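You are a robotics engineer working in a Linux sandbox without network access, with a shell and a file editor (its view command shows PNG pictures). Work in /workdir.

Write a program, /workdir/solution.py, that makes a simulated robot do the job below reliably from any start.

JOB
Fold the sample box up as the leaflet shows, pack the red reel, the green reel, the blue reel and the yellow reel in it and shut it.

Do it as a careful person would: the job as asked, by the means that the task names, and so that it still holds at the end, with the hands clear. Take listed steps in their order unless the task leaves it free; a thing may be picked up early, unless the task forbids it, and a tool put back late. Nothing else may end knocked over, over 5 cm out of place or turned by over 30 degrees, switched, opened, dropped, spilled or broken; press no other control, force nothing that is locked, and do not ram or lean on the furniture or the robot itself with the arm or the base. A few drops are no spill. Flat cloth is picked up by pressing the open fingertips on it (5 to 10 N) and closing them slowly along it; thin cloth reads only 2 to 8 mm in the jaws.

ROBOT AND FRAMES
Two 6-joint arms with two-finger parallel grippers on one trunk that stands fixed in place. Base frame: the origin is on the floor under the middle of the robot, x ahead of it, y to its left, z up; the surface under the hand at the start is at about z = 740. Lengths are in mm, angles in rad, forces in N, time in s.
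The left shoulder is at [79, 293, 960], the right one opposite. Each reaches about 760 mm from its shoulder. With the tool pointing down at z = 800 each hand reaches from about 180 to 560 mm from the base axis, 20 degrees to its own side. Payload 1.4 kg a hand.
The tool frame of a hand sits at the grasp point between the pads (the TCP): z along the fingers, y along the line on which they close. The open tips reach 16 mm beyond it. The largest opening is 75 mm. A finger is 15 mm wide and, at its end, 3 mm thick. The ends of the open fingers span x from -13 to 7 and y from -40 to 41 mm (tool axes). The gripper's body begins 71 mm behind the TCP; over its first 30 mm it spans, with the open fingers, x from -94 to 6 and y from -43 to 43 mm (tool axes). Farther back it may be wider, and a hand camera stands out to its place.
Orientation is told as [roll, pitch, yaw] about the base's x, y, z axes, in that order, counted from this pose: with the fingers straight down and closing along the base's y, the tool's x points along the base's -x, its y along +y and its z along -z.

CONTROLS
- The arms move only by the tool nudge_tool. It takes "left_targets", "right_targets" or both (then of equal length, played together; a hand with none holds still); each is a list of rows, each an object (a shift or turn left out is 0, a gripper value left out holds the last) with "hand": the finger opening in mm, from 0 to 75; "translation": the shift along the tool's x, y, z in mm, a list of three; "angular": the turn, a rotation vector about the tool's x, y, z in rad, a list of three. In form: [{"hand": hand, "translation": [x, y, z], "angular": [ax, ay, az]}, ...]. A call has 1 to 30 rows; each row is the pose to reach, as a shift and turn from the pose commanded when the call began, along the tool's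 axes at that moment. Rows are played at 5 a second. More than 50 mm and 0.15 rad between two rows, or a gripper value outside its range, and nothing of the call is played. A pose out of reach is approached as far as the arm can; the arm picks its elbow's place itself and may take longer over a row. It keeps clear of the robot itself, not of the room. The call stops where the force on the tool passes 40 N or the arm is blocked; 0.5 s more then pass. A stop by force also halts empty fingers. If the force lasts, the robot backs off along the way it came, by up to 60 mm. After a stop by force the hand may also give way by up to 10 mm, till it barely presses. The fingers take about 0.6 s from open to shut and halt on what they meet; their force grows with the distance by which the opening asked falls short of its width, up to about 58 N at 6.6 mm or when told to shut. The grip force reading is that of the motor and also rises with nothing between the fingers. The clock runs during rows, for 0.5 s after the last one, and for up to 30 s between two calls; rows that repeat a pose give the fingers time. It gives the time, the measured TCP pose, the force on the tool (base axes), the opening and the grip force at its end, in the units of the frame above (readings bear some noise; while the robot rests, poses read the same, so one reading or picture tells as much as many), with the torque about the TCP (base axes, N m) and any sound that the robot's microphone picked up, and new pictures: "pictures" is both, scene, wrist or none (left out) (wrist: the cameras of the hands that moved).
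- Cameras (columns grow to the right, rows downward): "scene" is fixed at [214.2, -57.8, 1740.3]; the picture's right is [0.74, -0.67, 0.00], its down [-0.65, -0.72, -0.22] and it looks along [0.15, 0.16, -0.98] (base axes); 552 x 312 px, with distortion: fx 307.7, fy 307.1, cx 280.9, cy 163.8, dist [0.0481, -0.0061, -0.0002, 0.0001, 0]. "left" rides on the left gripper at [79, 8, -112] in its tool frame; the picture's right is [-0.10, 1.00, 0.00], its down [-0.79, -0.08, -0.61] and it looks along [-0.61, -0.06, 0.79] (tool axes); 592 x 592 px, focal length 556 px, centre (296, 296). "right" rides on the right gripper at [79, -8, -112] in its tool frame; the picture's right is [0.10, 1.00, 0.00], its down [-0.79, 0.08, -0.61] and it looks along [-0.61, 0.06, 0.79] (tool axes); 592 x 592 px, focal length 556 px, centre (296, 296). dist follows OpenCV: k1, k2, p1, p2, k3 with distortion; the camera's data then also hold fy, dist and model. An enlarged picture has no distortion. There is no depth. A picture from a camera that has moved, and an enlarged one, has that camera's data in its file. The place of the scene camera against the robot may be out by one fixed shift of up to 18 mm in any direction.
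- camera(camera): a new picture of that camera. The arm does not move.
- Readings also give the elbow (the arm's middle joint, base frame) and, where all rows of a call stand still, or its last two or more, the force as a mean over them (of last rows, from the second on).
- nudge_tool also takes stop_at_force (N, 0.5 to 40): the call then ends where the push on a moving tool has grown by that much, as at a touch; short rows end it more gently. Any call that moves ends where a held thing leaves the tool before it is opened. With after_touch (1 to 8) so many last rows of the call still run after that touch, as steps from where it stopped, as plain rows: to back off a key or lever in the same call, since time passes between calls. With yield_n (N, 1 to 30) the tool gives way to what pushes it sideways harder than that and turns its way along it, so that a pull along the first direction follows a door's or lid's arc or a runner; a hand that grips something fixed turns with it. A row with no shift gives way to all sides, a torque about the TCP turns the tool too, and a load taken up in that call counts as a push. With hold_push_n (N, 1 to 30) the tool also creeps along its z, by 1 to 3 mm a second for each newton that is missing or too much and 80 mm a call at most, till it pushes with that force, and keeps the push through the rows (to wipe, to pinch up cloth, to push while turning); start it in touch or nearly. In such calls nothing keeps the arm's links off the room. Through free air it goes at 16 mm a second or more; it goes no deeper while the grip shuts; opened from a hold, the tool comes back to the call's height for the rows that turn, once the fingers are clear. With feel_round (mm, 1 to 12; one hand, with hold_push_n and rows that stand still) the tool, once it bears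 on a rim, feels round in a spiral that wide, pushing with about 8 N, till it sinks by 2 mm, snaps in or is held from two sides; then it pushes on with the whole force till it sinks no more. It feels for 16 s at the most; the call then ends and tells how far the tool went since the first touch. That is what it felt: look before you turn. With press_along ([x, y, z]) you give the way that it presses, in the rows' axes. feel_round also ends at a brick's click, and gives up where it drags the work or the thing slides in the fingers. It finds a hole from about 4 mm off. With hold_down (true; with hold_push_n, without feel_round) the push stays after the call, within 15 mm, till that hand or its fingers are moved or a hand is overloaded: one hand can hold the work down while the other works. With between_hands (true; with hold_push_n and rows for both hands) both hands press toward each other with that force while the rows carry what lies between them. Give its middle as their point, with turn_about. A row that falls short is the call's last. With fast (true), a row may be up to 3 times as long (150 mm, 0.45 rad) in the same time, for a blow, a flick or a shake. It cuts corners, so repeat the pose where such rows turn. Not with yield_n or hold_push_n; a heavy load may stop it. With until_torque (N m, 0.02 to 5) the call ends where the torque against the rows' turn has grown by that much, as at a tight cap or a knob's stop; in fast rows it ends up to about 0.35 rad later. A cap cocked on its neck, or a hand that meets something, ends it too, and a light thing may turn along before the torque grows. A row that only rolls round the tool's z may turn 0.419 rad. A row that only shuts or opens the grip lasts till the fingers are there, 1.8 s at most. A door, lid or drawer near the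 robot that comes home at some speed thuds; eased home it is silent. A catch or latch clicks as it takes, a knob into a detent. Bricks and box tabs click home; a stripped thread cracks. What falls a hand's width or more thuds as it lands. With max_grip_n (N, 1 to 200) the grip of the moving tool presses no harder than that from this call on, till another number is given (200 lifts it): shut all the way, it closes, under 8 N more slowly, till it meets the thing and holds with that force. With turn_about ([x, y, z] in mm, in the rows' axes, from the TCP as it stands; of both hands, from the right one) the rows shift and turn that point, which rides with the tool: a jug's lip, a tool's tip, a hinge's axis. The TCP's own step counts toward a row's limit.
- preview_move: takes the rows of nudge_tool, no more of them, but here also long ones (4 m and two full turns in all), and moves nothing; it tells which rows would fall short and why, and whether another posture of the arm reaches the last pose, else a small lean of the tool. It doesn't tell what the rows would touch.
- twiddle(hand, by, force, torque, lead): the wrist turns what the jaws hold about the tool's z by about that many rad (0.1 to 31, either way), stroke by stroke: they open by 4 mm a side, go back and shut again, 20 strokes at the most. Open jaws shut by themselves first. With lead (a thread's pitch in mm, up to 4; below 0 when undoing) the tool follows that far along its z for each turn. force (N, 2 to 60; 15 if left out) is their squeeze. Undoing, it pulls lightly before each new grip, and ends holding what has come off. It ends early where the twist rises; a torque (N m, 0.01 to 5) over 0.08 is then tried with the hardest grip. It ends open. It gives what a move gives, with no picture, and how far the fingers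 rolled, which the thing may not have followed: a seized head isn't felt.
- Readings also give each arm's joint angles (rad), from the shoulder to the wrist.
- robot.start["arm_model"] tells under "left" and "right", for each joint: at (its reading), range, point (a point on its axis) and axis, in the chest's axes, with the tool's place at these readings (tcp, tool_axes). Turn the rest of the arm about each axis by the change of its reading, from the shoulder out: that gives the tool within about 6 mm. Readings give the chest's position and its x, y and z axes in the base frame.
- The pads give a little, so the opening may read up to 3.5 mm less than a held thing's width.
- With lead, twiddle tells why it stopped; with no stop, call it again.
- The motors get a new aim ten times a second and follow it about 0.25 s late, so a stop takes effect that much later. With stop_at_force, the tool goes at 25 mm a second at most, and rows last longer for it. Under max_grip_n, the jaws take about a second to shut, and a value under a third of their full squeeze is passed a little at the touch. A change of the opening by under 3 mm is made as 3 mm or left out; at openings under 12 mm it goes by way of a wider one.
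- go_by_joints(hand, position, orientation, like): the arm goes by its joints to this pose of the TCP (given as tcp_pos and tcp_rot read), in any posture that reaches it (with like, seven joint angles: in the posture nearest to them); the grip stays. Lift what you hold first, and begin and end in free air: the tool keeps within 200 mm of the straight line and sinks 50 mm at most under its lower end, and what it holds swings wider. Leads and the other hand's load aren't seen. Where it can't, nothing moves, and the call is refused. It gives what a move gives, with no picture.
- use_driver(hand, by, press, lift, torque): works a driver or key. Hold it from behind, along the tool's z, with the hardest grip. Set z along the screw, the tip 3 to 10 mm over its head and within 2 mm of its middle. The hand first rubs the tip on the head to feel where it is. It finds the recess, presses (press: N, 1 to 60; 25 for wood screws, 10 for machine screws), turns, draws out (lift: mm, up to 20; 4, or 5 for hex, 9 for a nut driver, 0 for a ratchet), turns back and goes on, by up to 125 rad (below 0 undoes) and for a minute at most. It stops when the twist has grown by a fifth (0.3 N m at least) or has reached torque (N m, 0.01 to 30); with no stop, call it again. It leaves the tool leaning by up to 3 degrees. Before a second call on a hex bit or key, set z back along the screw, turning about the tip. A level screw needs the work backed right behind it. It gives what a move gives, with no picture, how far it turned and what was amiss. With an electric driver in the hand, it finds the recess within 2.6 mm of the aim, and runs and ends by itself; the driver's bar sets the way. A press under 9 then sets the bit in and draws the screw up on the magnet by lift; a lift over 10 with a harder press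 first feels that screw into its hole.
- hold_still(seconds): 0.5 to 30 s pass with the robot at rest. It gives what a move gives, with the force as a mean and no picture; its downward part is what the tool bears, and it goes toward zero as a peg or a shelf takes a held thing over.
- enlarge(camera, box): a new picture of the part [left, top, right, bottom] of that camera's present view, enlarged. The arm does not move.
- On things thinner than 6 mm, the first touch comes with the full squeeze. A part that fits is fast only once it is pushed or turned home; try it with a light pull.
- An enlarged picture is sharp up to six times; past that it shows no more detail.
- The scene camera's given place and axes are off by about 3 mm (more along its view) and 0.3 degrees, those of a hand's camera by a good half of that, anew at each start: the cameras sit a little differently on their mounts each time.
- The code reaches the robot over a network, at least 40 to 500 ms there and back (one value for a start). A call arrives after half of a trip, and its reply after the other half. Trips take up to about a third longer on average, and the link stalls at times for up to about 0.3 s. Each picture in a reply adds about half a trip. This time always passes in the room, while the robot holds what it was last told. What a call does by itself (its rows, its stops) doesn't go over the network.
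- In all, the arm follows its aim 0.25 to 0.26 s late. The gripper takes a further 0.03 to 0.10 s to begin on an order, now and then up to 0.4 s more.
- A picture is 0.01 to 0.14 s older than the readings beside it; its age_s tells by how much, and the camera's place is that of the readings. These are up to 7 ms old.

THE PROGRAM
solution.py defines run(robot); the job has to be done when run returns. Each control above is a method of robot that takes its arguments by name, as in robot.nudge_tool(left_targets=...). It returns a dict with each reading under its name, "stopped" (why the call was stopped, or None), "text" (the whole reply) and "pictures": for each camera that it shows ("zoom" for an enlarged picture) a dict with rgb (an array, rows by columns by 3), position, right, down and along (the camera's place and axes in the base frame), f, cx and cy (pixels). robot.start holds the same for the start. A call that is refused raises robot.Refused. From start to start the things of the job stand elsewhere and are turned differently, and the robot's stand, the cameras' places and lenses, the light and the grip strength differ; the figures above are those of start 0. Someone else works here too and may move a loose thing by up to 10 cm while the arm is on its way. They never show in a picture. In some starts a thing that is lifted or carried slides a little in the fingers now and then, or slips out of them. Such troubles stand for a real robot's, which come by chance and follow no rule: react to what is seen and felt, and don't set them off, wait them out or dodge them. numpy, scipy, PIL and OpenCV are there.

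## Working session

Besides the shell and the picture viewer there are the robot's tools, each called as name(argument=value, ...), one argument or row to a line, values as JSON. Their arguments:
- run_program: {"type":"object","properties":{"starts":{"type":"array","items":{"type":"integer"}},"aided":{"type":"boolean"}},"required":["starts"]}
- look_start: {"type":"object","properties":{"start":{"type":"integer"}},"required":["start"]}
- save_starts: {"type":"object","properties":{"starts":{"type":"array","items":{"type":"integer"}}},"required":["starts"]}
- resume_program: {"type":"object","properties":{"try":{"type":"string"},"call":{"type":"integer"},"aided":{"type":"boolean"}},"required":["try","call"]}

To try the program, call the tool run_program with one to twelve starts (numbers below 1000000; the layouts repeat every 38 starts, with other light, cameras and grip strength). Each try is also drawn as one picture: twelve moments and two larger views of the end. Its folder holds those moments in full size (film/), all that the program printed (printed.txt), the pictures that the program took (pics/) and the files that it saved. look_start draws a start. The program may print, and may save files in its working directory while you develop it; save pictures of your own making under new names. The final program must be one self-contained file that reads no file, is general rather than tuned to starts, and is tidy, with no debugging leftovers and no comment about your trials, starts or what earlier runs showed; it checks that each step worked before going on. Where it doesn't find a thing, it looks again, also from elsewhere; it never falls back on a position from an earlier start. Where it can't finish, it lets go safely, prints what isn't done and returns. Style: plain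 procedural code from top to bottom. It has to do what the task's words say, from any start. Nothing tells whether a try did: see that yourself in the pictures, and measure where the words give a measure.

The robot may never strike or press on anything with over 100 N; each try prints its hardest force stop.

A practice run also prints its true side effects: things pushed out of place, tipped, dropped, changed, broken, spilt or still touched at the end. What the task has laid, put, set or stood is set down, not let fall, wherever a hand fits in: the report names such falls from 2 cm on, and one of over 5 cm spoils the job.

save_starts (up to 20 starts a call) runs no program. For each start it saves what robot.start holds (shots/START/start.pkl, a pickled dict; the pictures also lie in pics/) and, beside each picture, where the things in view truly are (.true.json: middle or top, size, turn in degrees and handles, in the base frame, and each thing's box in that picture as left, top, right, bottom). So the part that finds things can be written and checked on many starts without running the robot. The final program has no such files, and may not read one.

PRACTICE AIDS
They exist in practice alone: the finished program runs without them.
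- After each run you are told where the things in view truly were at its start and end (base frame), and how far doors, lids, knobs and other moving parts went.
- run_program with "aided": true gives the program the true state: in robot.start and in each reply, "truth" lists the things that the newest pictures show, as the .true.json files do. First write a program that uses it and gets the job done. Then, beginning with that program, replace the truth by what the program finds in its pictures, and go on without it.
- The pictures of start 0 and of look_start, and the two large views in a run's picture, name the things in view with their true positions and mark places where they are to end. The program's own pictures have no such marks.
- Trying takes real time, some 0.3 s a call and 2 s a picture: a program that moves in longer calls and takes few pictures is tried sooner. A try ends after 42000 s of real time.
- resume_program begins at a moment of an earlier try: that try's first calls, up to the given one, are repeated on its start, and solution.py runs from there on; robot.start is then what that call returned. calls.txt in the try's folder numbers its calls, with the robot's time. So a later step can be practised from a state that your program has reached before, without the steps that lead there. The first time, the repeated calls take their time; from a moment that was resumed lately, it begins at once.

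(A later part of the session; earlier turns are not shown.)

```bash
cd /workdir; ls; ls src; wc -l src/*; cat b.sh; cat src/a_arm.py
```

```text
b.sh
ck
dev
gap.sh
go.sh
mk.sh
mont.py
pics
rect.py
runs
shots
solution.py
src
start0
summ.py
a_arm.py
b_eye.py
c_steps.py
c_z_front.py
c_zy_reels.py
c_zz_lid.py
e1.py
e2.py
e3.py
e4.py
e5.py
e6.py
e7.py
y_aid.py
  297 src/a_arm.py
  341 src/b_eye.py
  215 src/c_steps.py
  104 src/c_z_front.py
  100 src/c_zy_reels.py
   97 src/c_zz_lid.py
   10 src/e1.py
   15 src/e2.py
   12 src/e3.py
   20 src/e4.py
   10 src/e5.py
    8 src/e6.py
    4 src/e7.py
  127 src/y_aid.py
 1360 total
#!/bin/bash
# usage: b.sh experiment [mock start]
cd /workdir; cat src/a_arm.py src/b_eye.py src/c_*.py src/y_aid.py src/$1.py > solution.py
MOCK=1 python3 dev/mock.py ${2:-18} 2>&1 | grep -v -e "^ *[~^]" -e "^  File" -e Traceback | tail -${3:-8}
"""Folds a roll-front mailer from its flat blank, packs four reels in it and shuts it.

Lengths are in mm.  The box frame has its origin on the table under the middle of the box's
floor, u towards the lid, v to the left and z up.
"""
from types import SimpleNamespace

import cv2
import numpy as np
from scipy.optimize import least_squares, minimize
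from scipy.spatial.transform import Rotation

TABLE = 740.0
HANDS = ('left', 'right')
SIDE = {'left': 1, 'right': -1}
HAND_ON = {1: 'left', -1: 'right'}
X, Y, UP = np.eye(3)

now = SimpleNamespace(robot=None, reply=None, box=None, folds={}, arms={}, views=[], sounds='')


class Trouble(Exception):
    """A step did not go as planned."""


# ---------------------------------------------------------------- kinematics

JOINTS = [0, 1, 3, 4, 5, 6]                                  # the joints that move
STIFFNESS = np.array([80, 80, 80, 10, 10, 10.0])             # N m / rad
FRICTION = np.array([4, 13, 11, 10, 8, 8.0]) / 1000          # rad by which a joint trails its aim
PLAY = np.array([2.4, 0, 0, 0, 0, 0]) / 1000                 # backlash behind the encoders, rad
FLEX = 0.1                                                   # give behind the encoders, as a share of the motor's
# An arm's errors: joint zeros, shift and turn of its foot, shift and turn of its camera.
ERROR_SPREAD = np.array([.01, .03, .03, .06, .03, .03, 8, 4, 3, .012, .02, .025, 1.3, 1.3, 1.3, .003, .003, .003])


def turn(axis, angle):
    x, y, z = axis
    cross = np.array([[0, -z, y], [z, 0, -x], [-y, x, 0]])
    return np.eye(3) + np.sin(angle) * cross + (1 - np.cos(angle)) * cross @ cross


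def matrix(rotvec):
    return Rotation.from_rotvec(rotvec).as_matrix()


def vector(rotation):
    return Rotation.from_matrix(rotation).as_rotvec()


DOWN = np.diag([-1.0, 1.0, -1.0])


def facing(heading, lean=0.0):
    """Tool axes with the camera looking along the heading and the fingers leaning that way."""
    return turn(UP, heading) @ turn(Y, -lean) @ DOWN


def forward(arm, q):
    """Nominal tool position, tool axes and Jacobian at the joint angles q."""
    R, shift, points, axes = np.eye(3), np.zeros(3), [], []
    for point, axis, angle in zip(arm.points, arm.axes, q - arm.zero):
        points.append(R @ point + shift)
        axes.append(R @ axis)
        step = turn(axis, angle)
        shift, R = shift + R @ (point - step @ point), R @ step
    p, axes = R @ arm.tcp + shift, np.array(axes)
    return p, R @ arm.tool, np.vstack([np.cross(axes, p - np.array(points)).T, axes.T])


def inverse(arm, p, R, q):
    """Joint angles near q that put the tool at a true pose, and how far they miss it."""
    foot, tilt = arm.points[0], matrix(arm.error[9:12])
    p, R = foot + tilt.T @ (p - foot - arm.error[6:9]), tilt.T @ R
    weight = np.array([1, 1, 1, 200, 200, 200.0])
    for _ in range(60):
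        at, axes, J = forward(arm, q)
        miss = np.r_[p - at, vector(R @ axes.T)] * weight
        if np.abs(miss).max() < .05:
            break
        J = J * weight[:, None]
        step = np.linalg.solve(J.T @ J + 25 * np.eye(6), J.T @ miss)
        q = q + step * min(1, .4 / np.abs(step).max())
    return q, np.abs(miss).max()


def true_pose(arm, q, error=None):
    """Tool pose at the true joint angles q, with the foot where it really stands."""
    error = arm.error if error is None else error
    p, R, _ = forward(arm, q)
    foot, tilt = arm.points[0], matrix(error[9:12])
    return foot + error[6:9] + tilt @ (p - foot), tilt @ R


def joints_read(hand):
    return np.array(now.reply[hand + '_joint angles'])[JOINTS]


def joints_unflexed(hand):
    """The joint readings, less the give that the encoders do not see."""
    arm, q = now.arms[hand], joints_read(hand)
    return q - FLEX * (arm.aim - q) - PLAY * arm.trail / FRICTION


def tool_pose(hand):
    arm = now.arms[hand]
    return true_pose(arm, joints_unflexed(hand) + arm.error[:6])


def opening(hand):
    return now.reply[hand + '_opening']


# ---------------------------------------------------------------- motion

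def call(control, **arguments):
    try:
        reply = getattr(now.robot, control)(**arguments)
    except now.robot.Refused as refusal:
        raise Trouble(f'{control} was refused: {refusal}')
    if 'left_tcp_pos' in reply:
        now.reply = reply
    now.sounds += ' '.join(line for line in reply['text'].split('\n') if line.startswith('heard'))
    return reply


def way(at, axes, tip=(0, 0, 0), push=(0, 0, 0), jaw=None, rows=None, twist=(0, 0, 0)):
    """A waypoint: the tool point `tip` is to be at `at`, and to give the force `push` and the torque `twist` (N mm)."""
    return dict(at=np.array(at, float), axes=axes, tip=np.array(tip, float), push=np.array(push, float), jaw=jaw, rows=rows,
                twist=np.array(twist, float))


def anchor(hand):
    """Makes the arm's present pose its commanded one, so that the next rows start from a known pose."""
    arm = now.arms[hand]
    position, orientation = now.reply[hand + '_tcp_pos'], now.reply[hand + '_tcp_rot']
    arm.aim, arm.trail = joints_read(hand), np.zeros(6)
    call('go_by_joints', hand=hand, position=list(position), orientation=list(orientation))
    arm.sent = np.array(position), Rotation.from_euler('xyz', orientation).as_matrix() @ DOWN
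    arm.q = arm.aim + arm.error[:6]
    arm.goal = way(*true_pose(arm, arm.q))


def set_up(robot):
    now.robot, now.reply = robot, robot.start
    chest = np.array(robot.start['chest position'])
    for hand in HANDS:
        model = robot.start['arm_model'][hand]
        axes = np.array(model['axis'])[JOINTS]
        now.arms[hand] = SimpleNamespace(
            zero=np.array(model['at'])[JOINTS], limits=np.array(model['range'])[JOINTS],
            points=np.array(model['point'])[JOINTS] + chest, axes=axes / np.linalg.norm(axes, axis=1)[:, None],
            tcp=np.array(model['tcp']) + chest, tool=Rotation.from_matrix(np.array(model['tool_axes']).T).as_matrix(),
            error=np.zeros(18))
        anchor(hand)


def between(start, end, step, angle, least=1):
    """Poses from just after `start` up to `end`, at most a step and an angle apart."""
    swing = vector(start[1].T @ end[1])
    n = int(max(least, np.ceil(np.linalg.norm(end[0] - start[0]) / step), np.ceil(np.linalg.norm(swing) / angle)))
    return [(start[0] + (end[0] - start[0]) * i / n, start[1] @ matrix(swing * i / n)) for i in range(1, n + 1)]


def filled_in(hand, ways, step):
    """One waypoint for each row of the path through `ways`."""
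    last, rows = now.arms[hand].goal, []
    for w in ways:
        if w['jaw'] is None:
            w = dict(w, jaw=last['jaw'])
        jaw = opening(hand) if last['jaw'] is None else last['jaw']
        start = last['at'] + last['axes'] @ (w['tip'] - last['tip']), last['axes']
        poses = between(start, (w['at'], w['axes']), step, .11, w['rows'] or max(1, np.linalg.norm(w['push'] - last['push']) // 6))
        for i, (at, axes) in enumerate(poses, 1):
            share = i / len(poses)
            push, twist = (last[key] + (w[key] - last[key]) * share for key in ('push', 'twist'))
            rows.append(way(at, axes, w['tip'], push, None if w['jaw'] is None else jaw + (w['jaw'] - jaw) * share, twist=twist))
        last = w
    return rows


def aims(hand, rows):
    """For each row the joints' aim, led by their friction and by the give that its push needs."""
    arm = now.arms[hand]
    q, trail, out = arm.q, arm.trail, []
    for row in rows:
        reached, miss = inverse(arm, row['at'] - row['axes'] @ row['tip'], row['axes'], q)
        q, trail = reached, np.clip(trail + 3 * (reached - q), -FRICTION, FRICTION)
        _, R, J = forward(arm, q)
        torque = J.T @ np.r_[row['push'], np.cross(R @ row['tip'], row['push']) + row['twist']] / 1000
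        aim = q - arm.error[:6] + (1 + FLEX) * (trail + torque / STIFFNESS) + PLAY * trail / FRICTION
        room = np.minimum(aim - arm.limits[:, 0], arm.limits[:, 1] - aim).min()
        out.append(SimpleNamespace(q=q, trail=trail, aim=aim, goal=row, room=room if miss < 1 else -1, pose=forward(arm, aim)[:2]))
    return out


def move(step=30, settle=1, options=None, **paths):
    """Moves the named hands through their waypoints together."""
    rows = {hand: filled_in(hand, ways if isinstance(ways, list) else [ways], step) for hand, ways in paths.items()}
    count = max(map(len, rows.values())) + settle
    plans = {hand: aims(hand, r + r[-1:] * (count - len(r))) for hand, r in rows.items()}
    for hand, plan in plans.items():
        if min(row.room for row in plan) < 0:
            raise Trouble(f'the {hand} hand cannot reach {min(plan, key=lambda row: row.room).goal["at"].round()}')
    fine = {hand: [] for hand in plans}
    for i in range(count):
        last = {hand: fine[hand][-1][0] if i else now.arms[hand].sent for hand in plans}
        parts = max(len(between(last[hand], plan[i].pose, 48, .145)) for hand, plan in plans.items())
        for hand, plan in plans.items():
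            fine[hand] += [(pose, plan[i]) for pose in between(last[hand], plan[i].pose, 48, .145, parts)]
    for first in range(0, len(next(iter(fine.values()))), 30):
        play({hand: path[first:first + 30] for hand, path in fine.items()}, options or {})


def play(paths, options):
    targets = {}
    for hand, path in paths.items():
        start, axes = now.arms[hand].sent
        targets[hand + '_targets'] = [
            dict(translation=(axes.T @ (p - start)).tolist(), angular=vector(axes.T @ R).tolist(),
                 **({} if row.goal['jaw'] is None else {'hand': float(np.clip(row.goal['jaw'], 0, 75))}))
            for (p, R), row in path]
    reply = call('nudge_tool', **targets, **options)
    for hand, path in paths.items():
        arm = now.arms[hand]
        arm.sent, row = path[-1]
        arm.q, arm.trail, arm.aim, arm.goal = row.q, row.trail, row.aim, row.goal
    if reply['stopped'] or 'out of reach' in reply['text']:
        raise Trouble(f"a move was cut short: {reply['stopped'] or 'out of reach'}")


def lag(hand):
    """How far the tool's point is from its waypoint."""
    w = now.arms[hand].goal
    p, R = tool_pose(hand)
    return w['at'] - p - R @ w['tip']


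def needed_push(hand, most, gain=.7):
    """The push that takes up most of the hand's lag."""
    arm = now.arms[hand]
    _, R, J = forward(arm, arm.q)
    J = J[:3] + np.cross(J[3:].T, R @ arm.goal['tip']).T
    push = arm.goal['push'] + gain * np.linalg.solve(J * (1 + FLEX) / STIFFNESS @ J.T / 1000, lag(hand))
    return push * min(1, most / np.linalg.norm(push))


def travel(hand, goal, height=885):
    """Waypoints up, across in joint space and down to the goal."""
    arm = now.arms[hand]
    ends = []
    for w in arm.goal, goal:
        p = w['at'] - w['axes'] @ w['tip']
        ends.append((np.array([p[0], p[1], max(p[2], height)]), w['axes']))
    lowest, highest = (arm.limits + [.04, -.04]).T + arm.error[:6]
    start, end = inverse(arm, *ends[0], arm.q)[0], posture(hand, *ends[1])
    ways = []
    for q in np.linspace(start, end, int(np.abs(end - start).max() / .15) + 2):
        p, R = true_pose(arm, q)
        q = inverse(arm, np.maximum(p, [-np.inf, -np.inf, height]), R, q)[0]
        ways.append(way(*true_pose(arm, np.clip(q, lowest, highest))))
    ways[-1]['jaw'] = goal['jaw']
    return ways + [goal]


def posture(hand, p, R):
    """The elbow-up joint angles for a pose, with the wrist rolled the short way."""
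    arm = now.arms[hand]
    reach = p - arm.points[0]
    azimuth = np.arctan2(reach[1], reach[0])
    heading = np.arctan2(-R[0, 1], R[1, 1])
    roll = (heading - azimuth + np.pi) % (2 * np.pi) - np.pi
    sense = np.sign(arm.axes[0][2])
    return inverse(arm, p, R, np.array([sense * azimuth, .6, 1.7, 1, 1.57, -sense * roll]))[0]


def in_reach(hand, w, margin=.04):
    arm, p = now.arms[hand], w['at'] - w['axes'] @ w['tip']
    q, miss = inverse(arm, p, w['axes'], posture(hand, p, w['axes']))
    q = q - arm.error[:6]
    return miss < 1 and np.minimum(q - arm.limits[:, 0], arm.limits[:, 1] - q).min() > margin


def park(*hands):
    for hand in hands:
        move(**{hand: travel(hand, way([250, SIDE[hand] * 300, 930], facing(0), jaw=75))})


def in_box(u, v, z):
    """A point of the box frame in the base frame."""
    return turn(UP, now.box[2]) @ [u, v, z] + [now.box[0], now.box[1], TABLE]


def with_box(axes):
    """Axes or a direction of the box frame in the base frame."""
    return turn(UP, now.box[2]) @ axes
```

```bash
cd /workdir; cat src/b_eye.py
```

```text
# ---------------------------------------------------------------- the blank

CARD = 2.8


def both_sides(cuts):
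    return cuts + [[(u, -v) for u, v in reversed(cut)] for cut in cuts]


# Panel: its parent, a point and the axis of its crease, and its cut edges (card on the left hand).
PANELS = {
    'base': (None, (0, 0), (1, 0), both_sides([[(-67, 26.3), (-67, 62.7), (-62.1, 62.7), (-62.1, 26.3), (-67, 26.3)]])),
    'front': ('base', (-71.6, 0), (0, 1), both_sides([[(-76, 81.8), (-119, 81.8)]])),
    'top': ('front', (-119.7, 0), (0, 1), both_sides([[(-120, 78.2), (-126, 78.2)]])),
    'inner': ('top', (-126.4, 0), (0, 1), both_sides([[(-127, 78.2), (-170.7, 75.3), (-170.7, 61), (-173.9, 59.5),
                                                       (-173.9, 28.5), (-170.7, 27), (-170.7, 0)]])),
    'back': ('base', (71.5, 0), (0, -1), both_sides([[(119, 80.8), (72, 80.8)]])),
    'lid': ('back', (119.6, 0), (0, -1), both_sides([[(250.7, 76.8), (244, 76.8)]])),
    'tuck': ('lid', (250.7, 0), (0, -1), both_sides([[(290.2, 0), (290.2, 60.3), (251, 71.5)]])),
    'left side': ('base', (0, 81.5), (1, 0), [[(67.7, 128.1), (-67.7, 128.1)]]),
    'left front ear': ('left side', (-68.2, 0), (0, 1), [[(-68.5, 126.4), (-107, 126.4), (-127, 116.2), (-127, 83.9), (-68.5, 83.9)]]),
    'left back ear': ('left side', (68.2, 0), (0, -1), [[(68.5, 84.1), (122.6, 84.1), (122.6, 117), (103.5, 126.4), (68.5, 126.4)]]),
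    'left wing': ('lid', (0, 76.9), (1, 0), [[(243.5, 77.5), (229, 115.8), (168.5, 115.8), (155, 108.5), (139.5, 98),
                                              (131, 90), (126.5, 83), (125, 77.5)]]),
}
PANELS.update({
    name.replace('left', 'right'): (parent.replace('left', 'right'), (at[0], -at[1]), (-axis[0], axis[1]), both_sides(cuts)[1:])
    for name, (parent, at, axis, cuts) in PANELS.items() if 'left' in name})


def panel_pose(name, folds):
    """Turn and shift that take a panel's middle plane from the flat blank to its folded place."""
    parent, at, axis, _ = PANELS[name]
    if parent is None:
        return np.eye(3), UP * CARD / 2
    R, shift = panel_pose(parent, folds)
    hinge, fold = np.array([*at, 0]), turn([*axis, 0], np.radians(folds.get(name, 0)))
    return R @ fold, shift + R @ (hinge - fold @ hinge)


def flat_edges(names, step=3):
    """Points along the upper cut edges of flat panels, and the edges' outward normals."""
    points, along = [], []
    for cut in (cut for name in names for cut in PANELS[name][3]):
        for a, b in zip(cut, cut[1:]):
            a, b = np.array([*a, CARD]), np.array([*b, CARD])
            length = np.linalg.norm(b - a)
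            n = max(1, int(length / step))
            points += [a + (b - a) * (i + .5) / n for i in range(n)]
            along += [(b - a) / length] * n
    return np.array(points), np.cross(along, UP)


def placed(points, box):
    return points @ turn(UP, box[2]).T + [box[0], box[1], TABLE]


# ---------------------------------------------------------------- pictures

def shoot(hand):
    """A hand camera's picture, with what is needed to tell where it was taken from."""
    view = dict(call('camera', camera=hand)['pictures'][hand], hand=hand, q=joints_unflexed(hand), jaw=opening(hand))
    p, R, _ = forward(now.arms[hand], joints_read(hand))
    axes = Rotation.from_matrix(np.column_stack([view['right'], view['down'], view['along']])).as_matrix()
    view['mount'] = R.T @ (view['position'] - p), R.T @ axes
    return view


def camera_pose(view, error=None):
    arm = now.arms[view['hand']]
    error = arm.error if error is None else error
    p, R = true_pose(arm, view['q'] + error[:6], error)
    return p + R @ (view['mount'][0] + error[12:15]), R @ matrix(error[15:18]) @ view['mount'][1]


def project(view, pose, points):
    d = (points - pose[0]) @ pose[1]
    return view['f'] * d[..., :2] / np.maximum(d[..., 2:], 1) + [view['cx'] - .5, view['cy'] - .5]


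def past_fingers(view):
    """The mask of what a hand camera sees past its own gripper."""
    mask, gap = np.ones(np.shape(view['rgb'])[:2], np.uint8), view['jaw'] / 2
    parts = [[(x, s * y, z) for xs, ys, z in (((7, -8), (gap, gap + 3), 16), ((7, -80), (gap, gap + 27), -60)) for x in xs for y in ys]
             for s in (1, -1)] + [[(x, y, z) for x in (7, -94) for y in (-65, 65) for z in (-62, -100)]]
    for part in parts:
        cv2.fillConvexPoly(mask, cv2.convexHull(project(view, view['mount'], np.array(part)).round().astype(np.int32)), 0)
    return cv2.erode(mask, np.ones((9, 9)))


def edge_maps(view, blur):
    """Slopes of brightness and of hue, where the picture shows card or table top, and that mask."""
    rgb = np.asarray(view['rgb']).astype(np.float32)
    bright = np.log(cv2.GaussianBlur(rgb, (0, 0), blur) + 8)[..., 1]
    hue = np.log(cv2.GaussianBlur(rgb, (0, 0), max(blur, 1.5)) + 8) @ np.float32([1, -1.45, .45])
    r, g, b = cv2.split(cv2.GaussianBlur(rgb, (0, 0), 1))
    warm = ((r > 1.15 * b) & (g > 25) & (r > .98 * g)).astype(np.uint8)
    warm = cv2.morphologyEx(warm, cv2.MORPH_CLOSE, cv2.getStructuringElement(cv2.MORPH_ELLIPSE, (19, 19)))
    warm = cv2.erode(warm * past_fingers(view), np.ones((7, 7)), borderValue=0).astype(np.float32)
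    slopes = [cv2.Sobel(image, cv2.CV_32F, dx, 1 - dx) * gain / 8 * warm
              for image, gain in ((bright, blur / .03), (hue, max(blur, 1.5) / .012)) for dx in (1, 0)]
    return np.stack(slopes, -1), warm


def pixel_edges(view, pose, points, normals):
    """Edge points in the picture, and their outward normals there."""
    pixels = project(view, pose, points)
    along = project(view, pose, points + np.cross(UP, normals)) - pixels
    across = np.stack([along[:, 1], -along[:, 0]], -1) / (np.linalg.norm(along, axis=1, keepdims=True) + 1e-9)
    return pixels, across * np.sign(((project(view, pose, points + normals) - pixels) * across).sum(1))[:, None]


def edge_score(slopes, across):
    bright = -(slopes[..., 0] * across[..., 0] + slopes[..., 1] * across[..., 1])
    hue = -(slopes[..., 2] * across[..., 0] + slopes[..., 3] * across[..., 1])
    return bright / (1 + np.abs(bright) / 2) + .6 * hue / (1 + np.abs(hue))


def sample(image, pixels):
    return cv2.remap(image, pixels[..., 0].astype(np.float32), pixels[..., 1].astype(np.float32), cv2.INTER_LINEAR)


def nudged(pose, change):
    return pose[0] + change[:3], pose[1] @ matrix(change[3:])


def coarse_match(view, pose, points, normals, span):
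    """The camera pose, turned so that the blank's outline falls best on the picture's edges."""
    slopes, _ = edge_maps(view, 2.5)
    height, width = slopes.shape[:2]
    dx, dy = (grid.reshape(-1, 1) for grid in np.meshgrid(*[np.arange(-span, span + 1, 3)] * 2))
    best = -np.inf, pose
    for roll in np.radians(np.arange(-6, 6.1, 1.5)):
        rolled = nudged(pose, np.array([0, 0, 0, 0, 0, roll]))
        pixels, across = pixel_edges(view, rolled, points[::2], normals[::2])
        x, y = ((pixels - [view['cx'], view['cy']]) / view['f']).T.clip(-1, 1)
        columns = (pixels[:, 0] + dx * (1 + x * x) + dy * x * y + .5).clip(0, width - 1).astype(int)
        rows = (pixels[:, 1] + dy * (1 + y * y) + dx * x * y + .5).clip(0, height - 1).astype(int)
        scores = edge_score(slopes[rows, columns], across).sum(1)
        k = scores.argmax()
        if scores[k] > best[0]:
            best = scores[k], nudged(rolled, np.array([0, 0, 0, dy[k, 0], -dx[k, 0], 0]) / view['f'])
    return best[1]


def match_outline(view, names, span=70):
    """Pairs the flat panels' edge points with edges in the picture; None if too few of them agree."""
    outline, normals = flat_edges(names)
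    points, normals = placed(outline, now.box), normals @ turn(UP, now.box[2]).T
    start = coarse_match(view, camera_pose(view), points, normals, span)
    change, spread = np.zeros(6), np.array([10, 10, 10, .05, .05, .05])
    maps = {blur: edge_maps(view, blur) for blur in (1, 2)}
    for reach in 14, 10, 7, 5, 3, 2.5:
        slopes, warm = maps[2 if reach > 6 else 1]
        pixels, across = pixel_edges(view, nudged(start, change), points, normals)
        offsets = np.arange(-reach, reach + .01, .5)
        scores = edge_score(sample(slopes, pixels[:, None] + offsets[:, None] * across[:, None]), across[:, None])
        k = (scores * (1 - .3 * (offsets / reach) ** 2)).argmax(1)
        strength, seen = scores.max(1).clip(0, 1), sample(warm, pixels[:, None])[:, 0] > .9
        use = seen & (strength > .35) & (k > 0) & (k < len(offsets) - 1)
        if use.sum() < 30:
            return None
        match = SimpleNamespace(view=view, points=outline[use], across=across[use], weight=strength[use],
                                pixels=(pixels + offsets[k, None] * across)[use])
        change = least_squares(lambda c: np.r_[misfit(match, nudged(start, c), now.box), c / spread], change,
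                               loss='soft_l1' if reach > 6 else 'cauchy', f_scale=reach / 4, x_scale=spread).x
    agree = (np.abs(misfit(match, nudged(start, change), now.box) / match.weight) < 1.5).sum()
    note('match', view['hand'], agree, seen.sum())
    return match if agree > 50 and agree > .6 * seen.sum() else None


def misfit(match, pose, box):
    pixels = project(match.view, pose, placed(match.points, box))
    return ((pixels - match.pixels) * match.across).sum(1) * match.weight


def fit_errors(matches, box):
    """Fits both arms' errors and the blank's place to all the pictures of the blank."""
    spread = np.r_[ERROR_SPREAD, ERROR_SPREAD, BOX_SPREAD]

    def residuals(x):
        errors = {'left': x[:18], 'right': x[18:36]}
        return np.concatenate([misfit(m, camera_pose(m.view, errors[m.view['hand']]), box + x[36:]) for m in matches] + [x / spread * 3])

    def loss(z):
        soft = np.arange(len(z)) < len(z) - len(spread)
        root = np.where(soft, np.sqrt(1 + z), 1)
        return np.array([np.where(soft, 2 * (root - 1), z), 1 / root, np.where(soft, -.5 / root ** 3, 0)])

    start = np.r_[now.arms['left'].error, now.arms['right'].error, now.box - box]
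    x = least_squares(residuals, start, loss=loss, f_scale=1.5, x_scale=spread, ftol=1e-4).x
    now.box = box + x[36:]
    for hand, error in zip(HANDS, (x[:18], x[18:36])):
        arm = now.arms[hand]
        arm.q, arm.error = arm.q + error[:6] - arm.error[:6], error
        arm.goal = way(*true_pose(arm, arm.q), jaw=arm.goal['jaw'])
    return [float(np.median(np.abs(misfit(m, camera_pose(m.view), now.box) / m.weight))) for m in matches]


BOX_SPREAD = np.array([15, 15, .05])
# Where a left hand's camera studies the blank from: u, v, z, heading, lean and sideways roll.
STUDY = [(-10, 30, 120, 0, 0, 0), (0, 130, 110, -1.5, 0, 0), (120, 110, 80, -1.5, .2, 0), (60, -20, 70, 0, .2, -.55),
         (10, 90, 70, -.3, .1, .45), (20, -30, 110, .7, .1, 0), (30, 120, 100, -2.2, .1, 0)]


def calibrate():
    """Looks at the flat blank from several sides with each hand and fits the arms' errors to that."""
    matches, box = [], now.box
    for hand in HANDS:
        s = SIDE[hand]
        for u, v, z, heading, lean, roll in STUDY:
            axes = with_box(turn(X, s * roll) @ facing(s * heading, lean))
            move(settle=2, **{hand: travel(hand, way(in_box(u, s * v, z), axes, jaw=75), 800)})
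            match = match_outline(shoot(hand), PANELS)
            if match:
                matches.append(match)
                fits = fit_errors(matches, box)
        park(hand)
    note('fits', np.round(fits, 2), now.box, *[(a.error * np.where(ERROR_SPREAD < 1, 1000, 1)).round(0).astype(int).tolist() for a in now.arms.values()])
    return matches


def lies_flat(name, folds):
    return name is None or abs(folds.get(name, 0)) < 3 and lies_flat(PANELS[name][0], folds)


def panel_shape(name):
    """The convex outline of a panel in the flat blank."""
    corners = [(u, v) for u in (-71.5, 71.5) for v in (-81.5, 81.5)] if name == 'base' else sum(PANELS[name][3], [])
    return cv2.convexHull(np.float32(corners))[:, 0]


def in_sight(points, eye, folds):
    """Which points of the box frame no panel hides from the eye."""
    free = points[:, 2] > -1
    for name in PANELS:
        R, shift = panel_pose(name, folds)
        start, ray = (points - shift) @ R, (eye - points) @ R
        share = -start[:, 2] / np.where(np.abs(ray[:, 2]) < 1e-6, 1e-6, ray[:, 2])
        hit, shape = (start + share[:, None] * ray)[:, None, :2], panel_shape(name)
        side, to = np.roll(shape, -1, 0) - shape, hit - shape
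        inside = (side[:, 0] * to[..., 1] - side[:, 1] * to[..., 0] > 0).all(1)
        free &= ~(inside & (share > .02) & (share < 1) & (np.abs(start[:, 2]) > CARD / 2))
    return free


def seen_edges(view, names, folds):
    """The panels' cut edges that a view should show: points, directions and whether they lie on the table."""
    parts = []
    for name in names:
        (R, shift), flat = panel_pose(name, folds), lies_flat(name, folds)
        points, normals = flat_edges([name])
        points[:, 2] = CARD / 2 * flat
        parts.append(np.column_stack([points @ R.T + shift, np.cross(UP, normals) @ R.T, np.full(len(points), flat)]))
    edges = np.concatenate(parts)
    eye = (view['pose'][0] - in_box(0, 0, 0)) @ turn(UP, now.box[2])
    return edges[in_sight(edges[:, :3], eye, folds)]


def study(hand):
    """A hand camera's picture with its maps of edges, one coarse and one fine."""
    view = shoot(hand)
    view['pose'], view['maps'] = camera_pose(view), []
    slopes, warm = edge_maps(view, 1)
    gx, gy = slopes[..., 0::2], slopes[..., 1::2]
    for blur in 3, 1.2:
        bands = [cv2.GaussianBlur(product.sum(2), (0, 0), blur + 2) for product in (gx * gx, 2 * gx * gy, gy * gy)]
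        view['maps'].append((edge_maps(view, blur)[0], np.dstack(bands + [warm])))
    return view


def likeness(view, level, edges, box):
    """For each edge point how well the picture bears it out, from -1 to 1; 0 where it cannot tell."""
    start, end = (project(view, view['pose'], placed(edges[:, :3] + edges[:, 3:6] * k, box)) for k in (0, 1))
    along = end - start
    length = np.linalg.norm(along, axis=1)
    x, y = -along[:, 1] / (length + 1e-9), along[:, 0] / (length + 1e-9)
    slopes, bands = (sample(image, start[:, None])[:, 0] for image in view['maps'][level])
    band = np.sqrt((bands[:, 0] * x * x + bands[:, 1] * x * y + bands[:, 2] * y * y).clip(0))
    score = np.where(edges[:, 6], edge_score(slopes, np.stack([x, y], -1)) / 1.6, band / (band + 1.2))
    return (score.clip(-.2, 1) - .3) * (bands[:, 3] > .9) * (length / 2).clip(0, 1)


def place_box(view, names, reach=12):
    """Fits the box's place to the edges of the named panels; tells whether they were found."""
    edges, spread = seen_edges(view, names, now.folds), np.array([reach, reach, reach / 150])
    middle = edges[:, :2].mean(0)

    def moved(change):
        heading = now.box[2] + change[2]
        return np.r_[(in_box(*middle, 0) - turn(UP, heading) @ [*middle, 0])[:2] + change[:2], heading]

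    def cost(share, level):
        return 2 * share @ share - likeness(view, level, edges, moved(share * spread)).sum()

    grid = np.stack(np.meshgrid(*[np.linspace(-1, 1, 2 * int(reach / n) + 1) for n in (2, 2, 3)]), -1).reshape(-1, 3)
    share = min(grid, key=lambda share: cost(share, 0))
    for level in 0, 1:
        simplex = share + np.r_[np.zeros((1, 3)), np.eye(3) / reach]
        share = minimize(cost, share, (level,), 'Nelder-Mead', options=dict(initial_simplex=simplex, xatol=.005, fatol=.01)).x
    scores = likeness(view, 1, edges, moved(share * spread))
    note('fit', (scores > 0).sum(), (scores != 0).sum(), moved(share * spread) * [1, 1, 57.3])
    if (scores > 0).sum() < max(25, .55 * (scores != 0).sum()):
        return False
    now.box = moved(share * spread)
    return True


def hangs_on(name, creases):
    return name is not None and (name in creases or hangs_on(PANELS[name][0], creases))


def crease_angle(view, name):
    """The angle at which the edges beyond a crease fit the picture best, or None if they fit nowhere."""
    angles, names = np.arange(0, 126), [panel for panel in PANELS if hangs_on(panel, [name])]
    scores = [likeness(view, 1, seen_edges(view, names, {**now.folds, name: angle}), now.box).sum() for angle in angles]
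    note(name, angles[np.argmax(scores)], round(max(scores), 1))
    return float(angles[np.argmax(scores)]) if max(scores) > 3 else None


def look_at(hand, point, distance, heading=0, lean=0, height=850):
    """Aims a hand's camera at a point, as steeply as the arm can."""
    ways = [way(point, facing(heading, lean), (-35, 0, distance), jaw=75) for lean in np.arange(lean, .8, .05)]
    move(settle=2, **{hand: travel(hand, next((w for w in ways if in_reach(hand, w, .07)), ways[-1]), height)})


def survey(hand, look, *creases):
    """Looks at a point (u, v) of the box from a distance, and updates its place and the angles of the named creases."""
    u, v, distance = look
    hidden = ['inner', 'left front ear', 'right front ear'] * ('inner' in now.folds)
    known = [name for name in PANELS if not hangs_on(name, [*creases, *hidden]) and not (hidden and name == 'base')]
    for shift, farther, reach in (0, 0, 12), (-25, 30, 24), (15, 45, 36):
        look_at(hand, in_box(u + shift, v, 0), distance + farther, now.box[2])
        view = study(hand)
        if place_box(view, known, reach):
            angles = {name: crease_angle(view, name) for name in creases}
            if None not in angles.values():
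                now.folds.update(angles)
                return view
    raise Trouble('the box is not as it should be')
```

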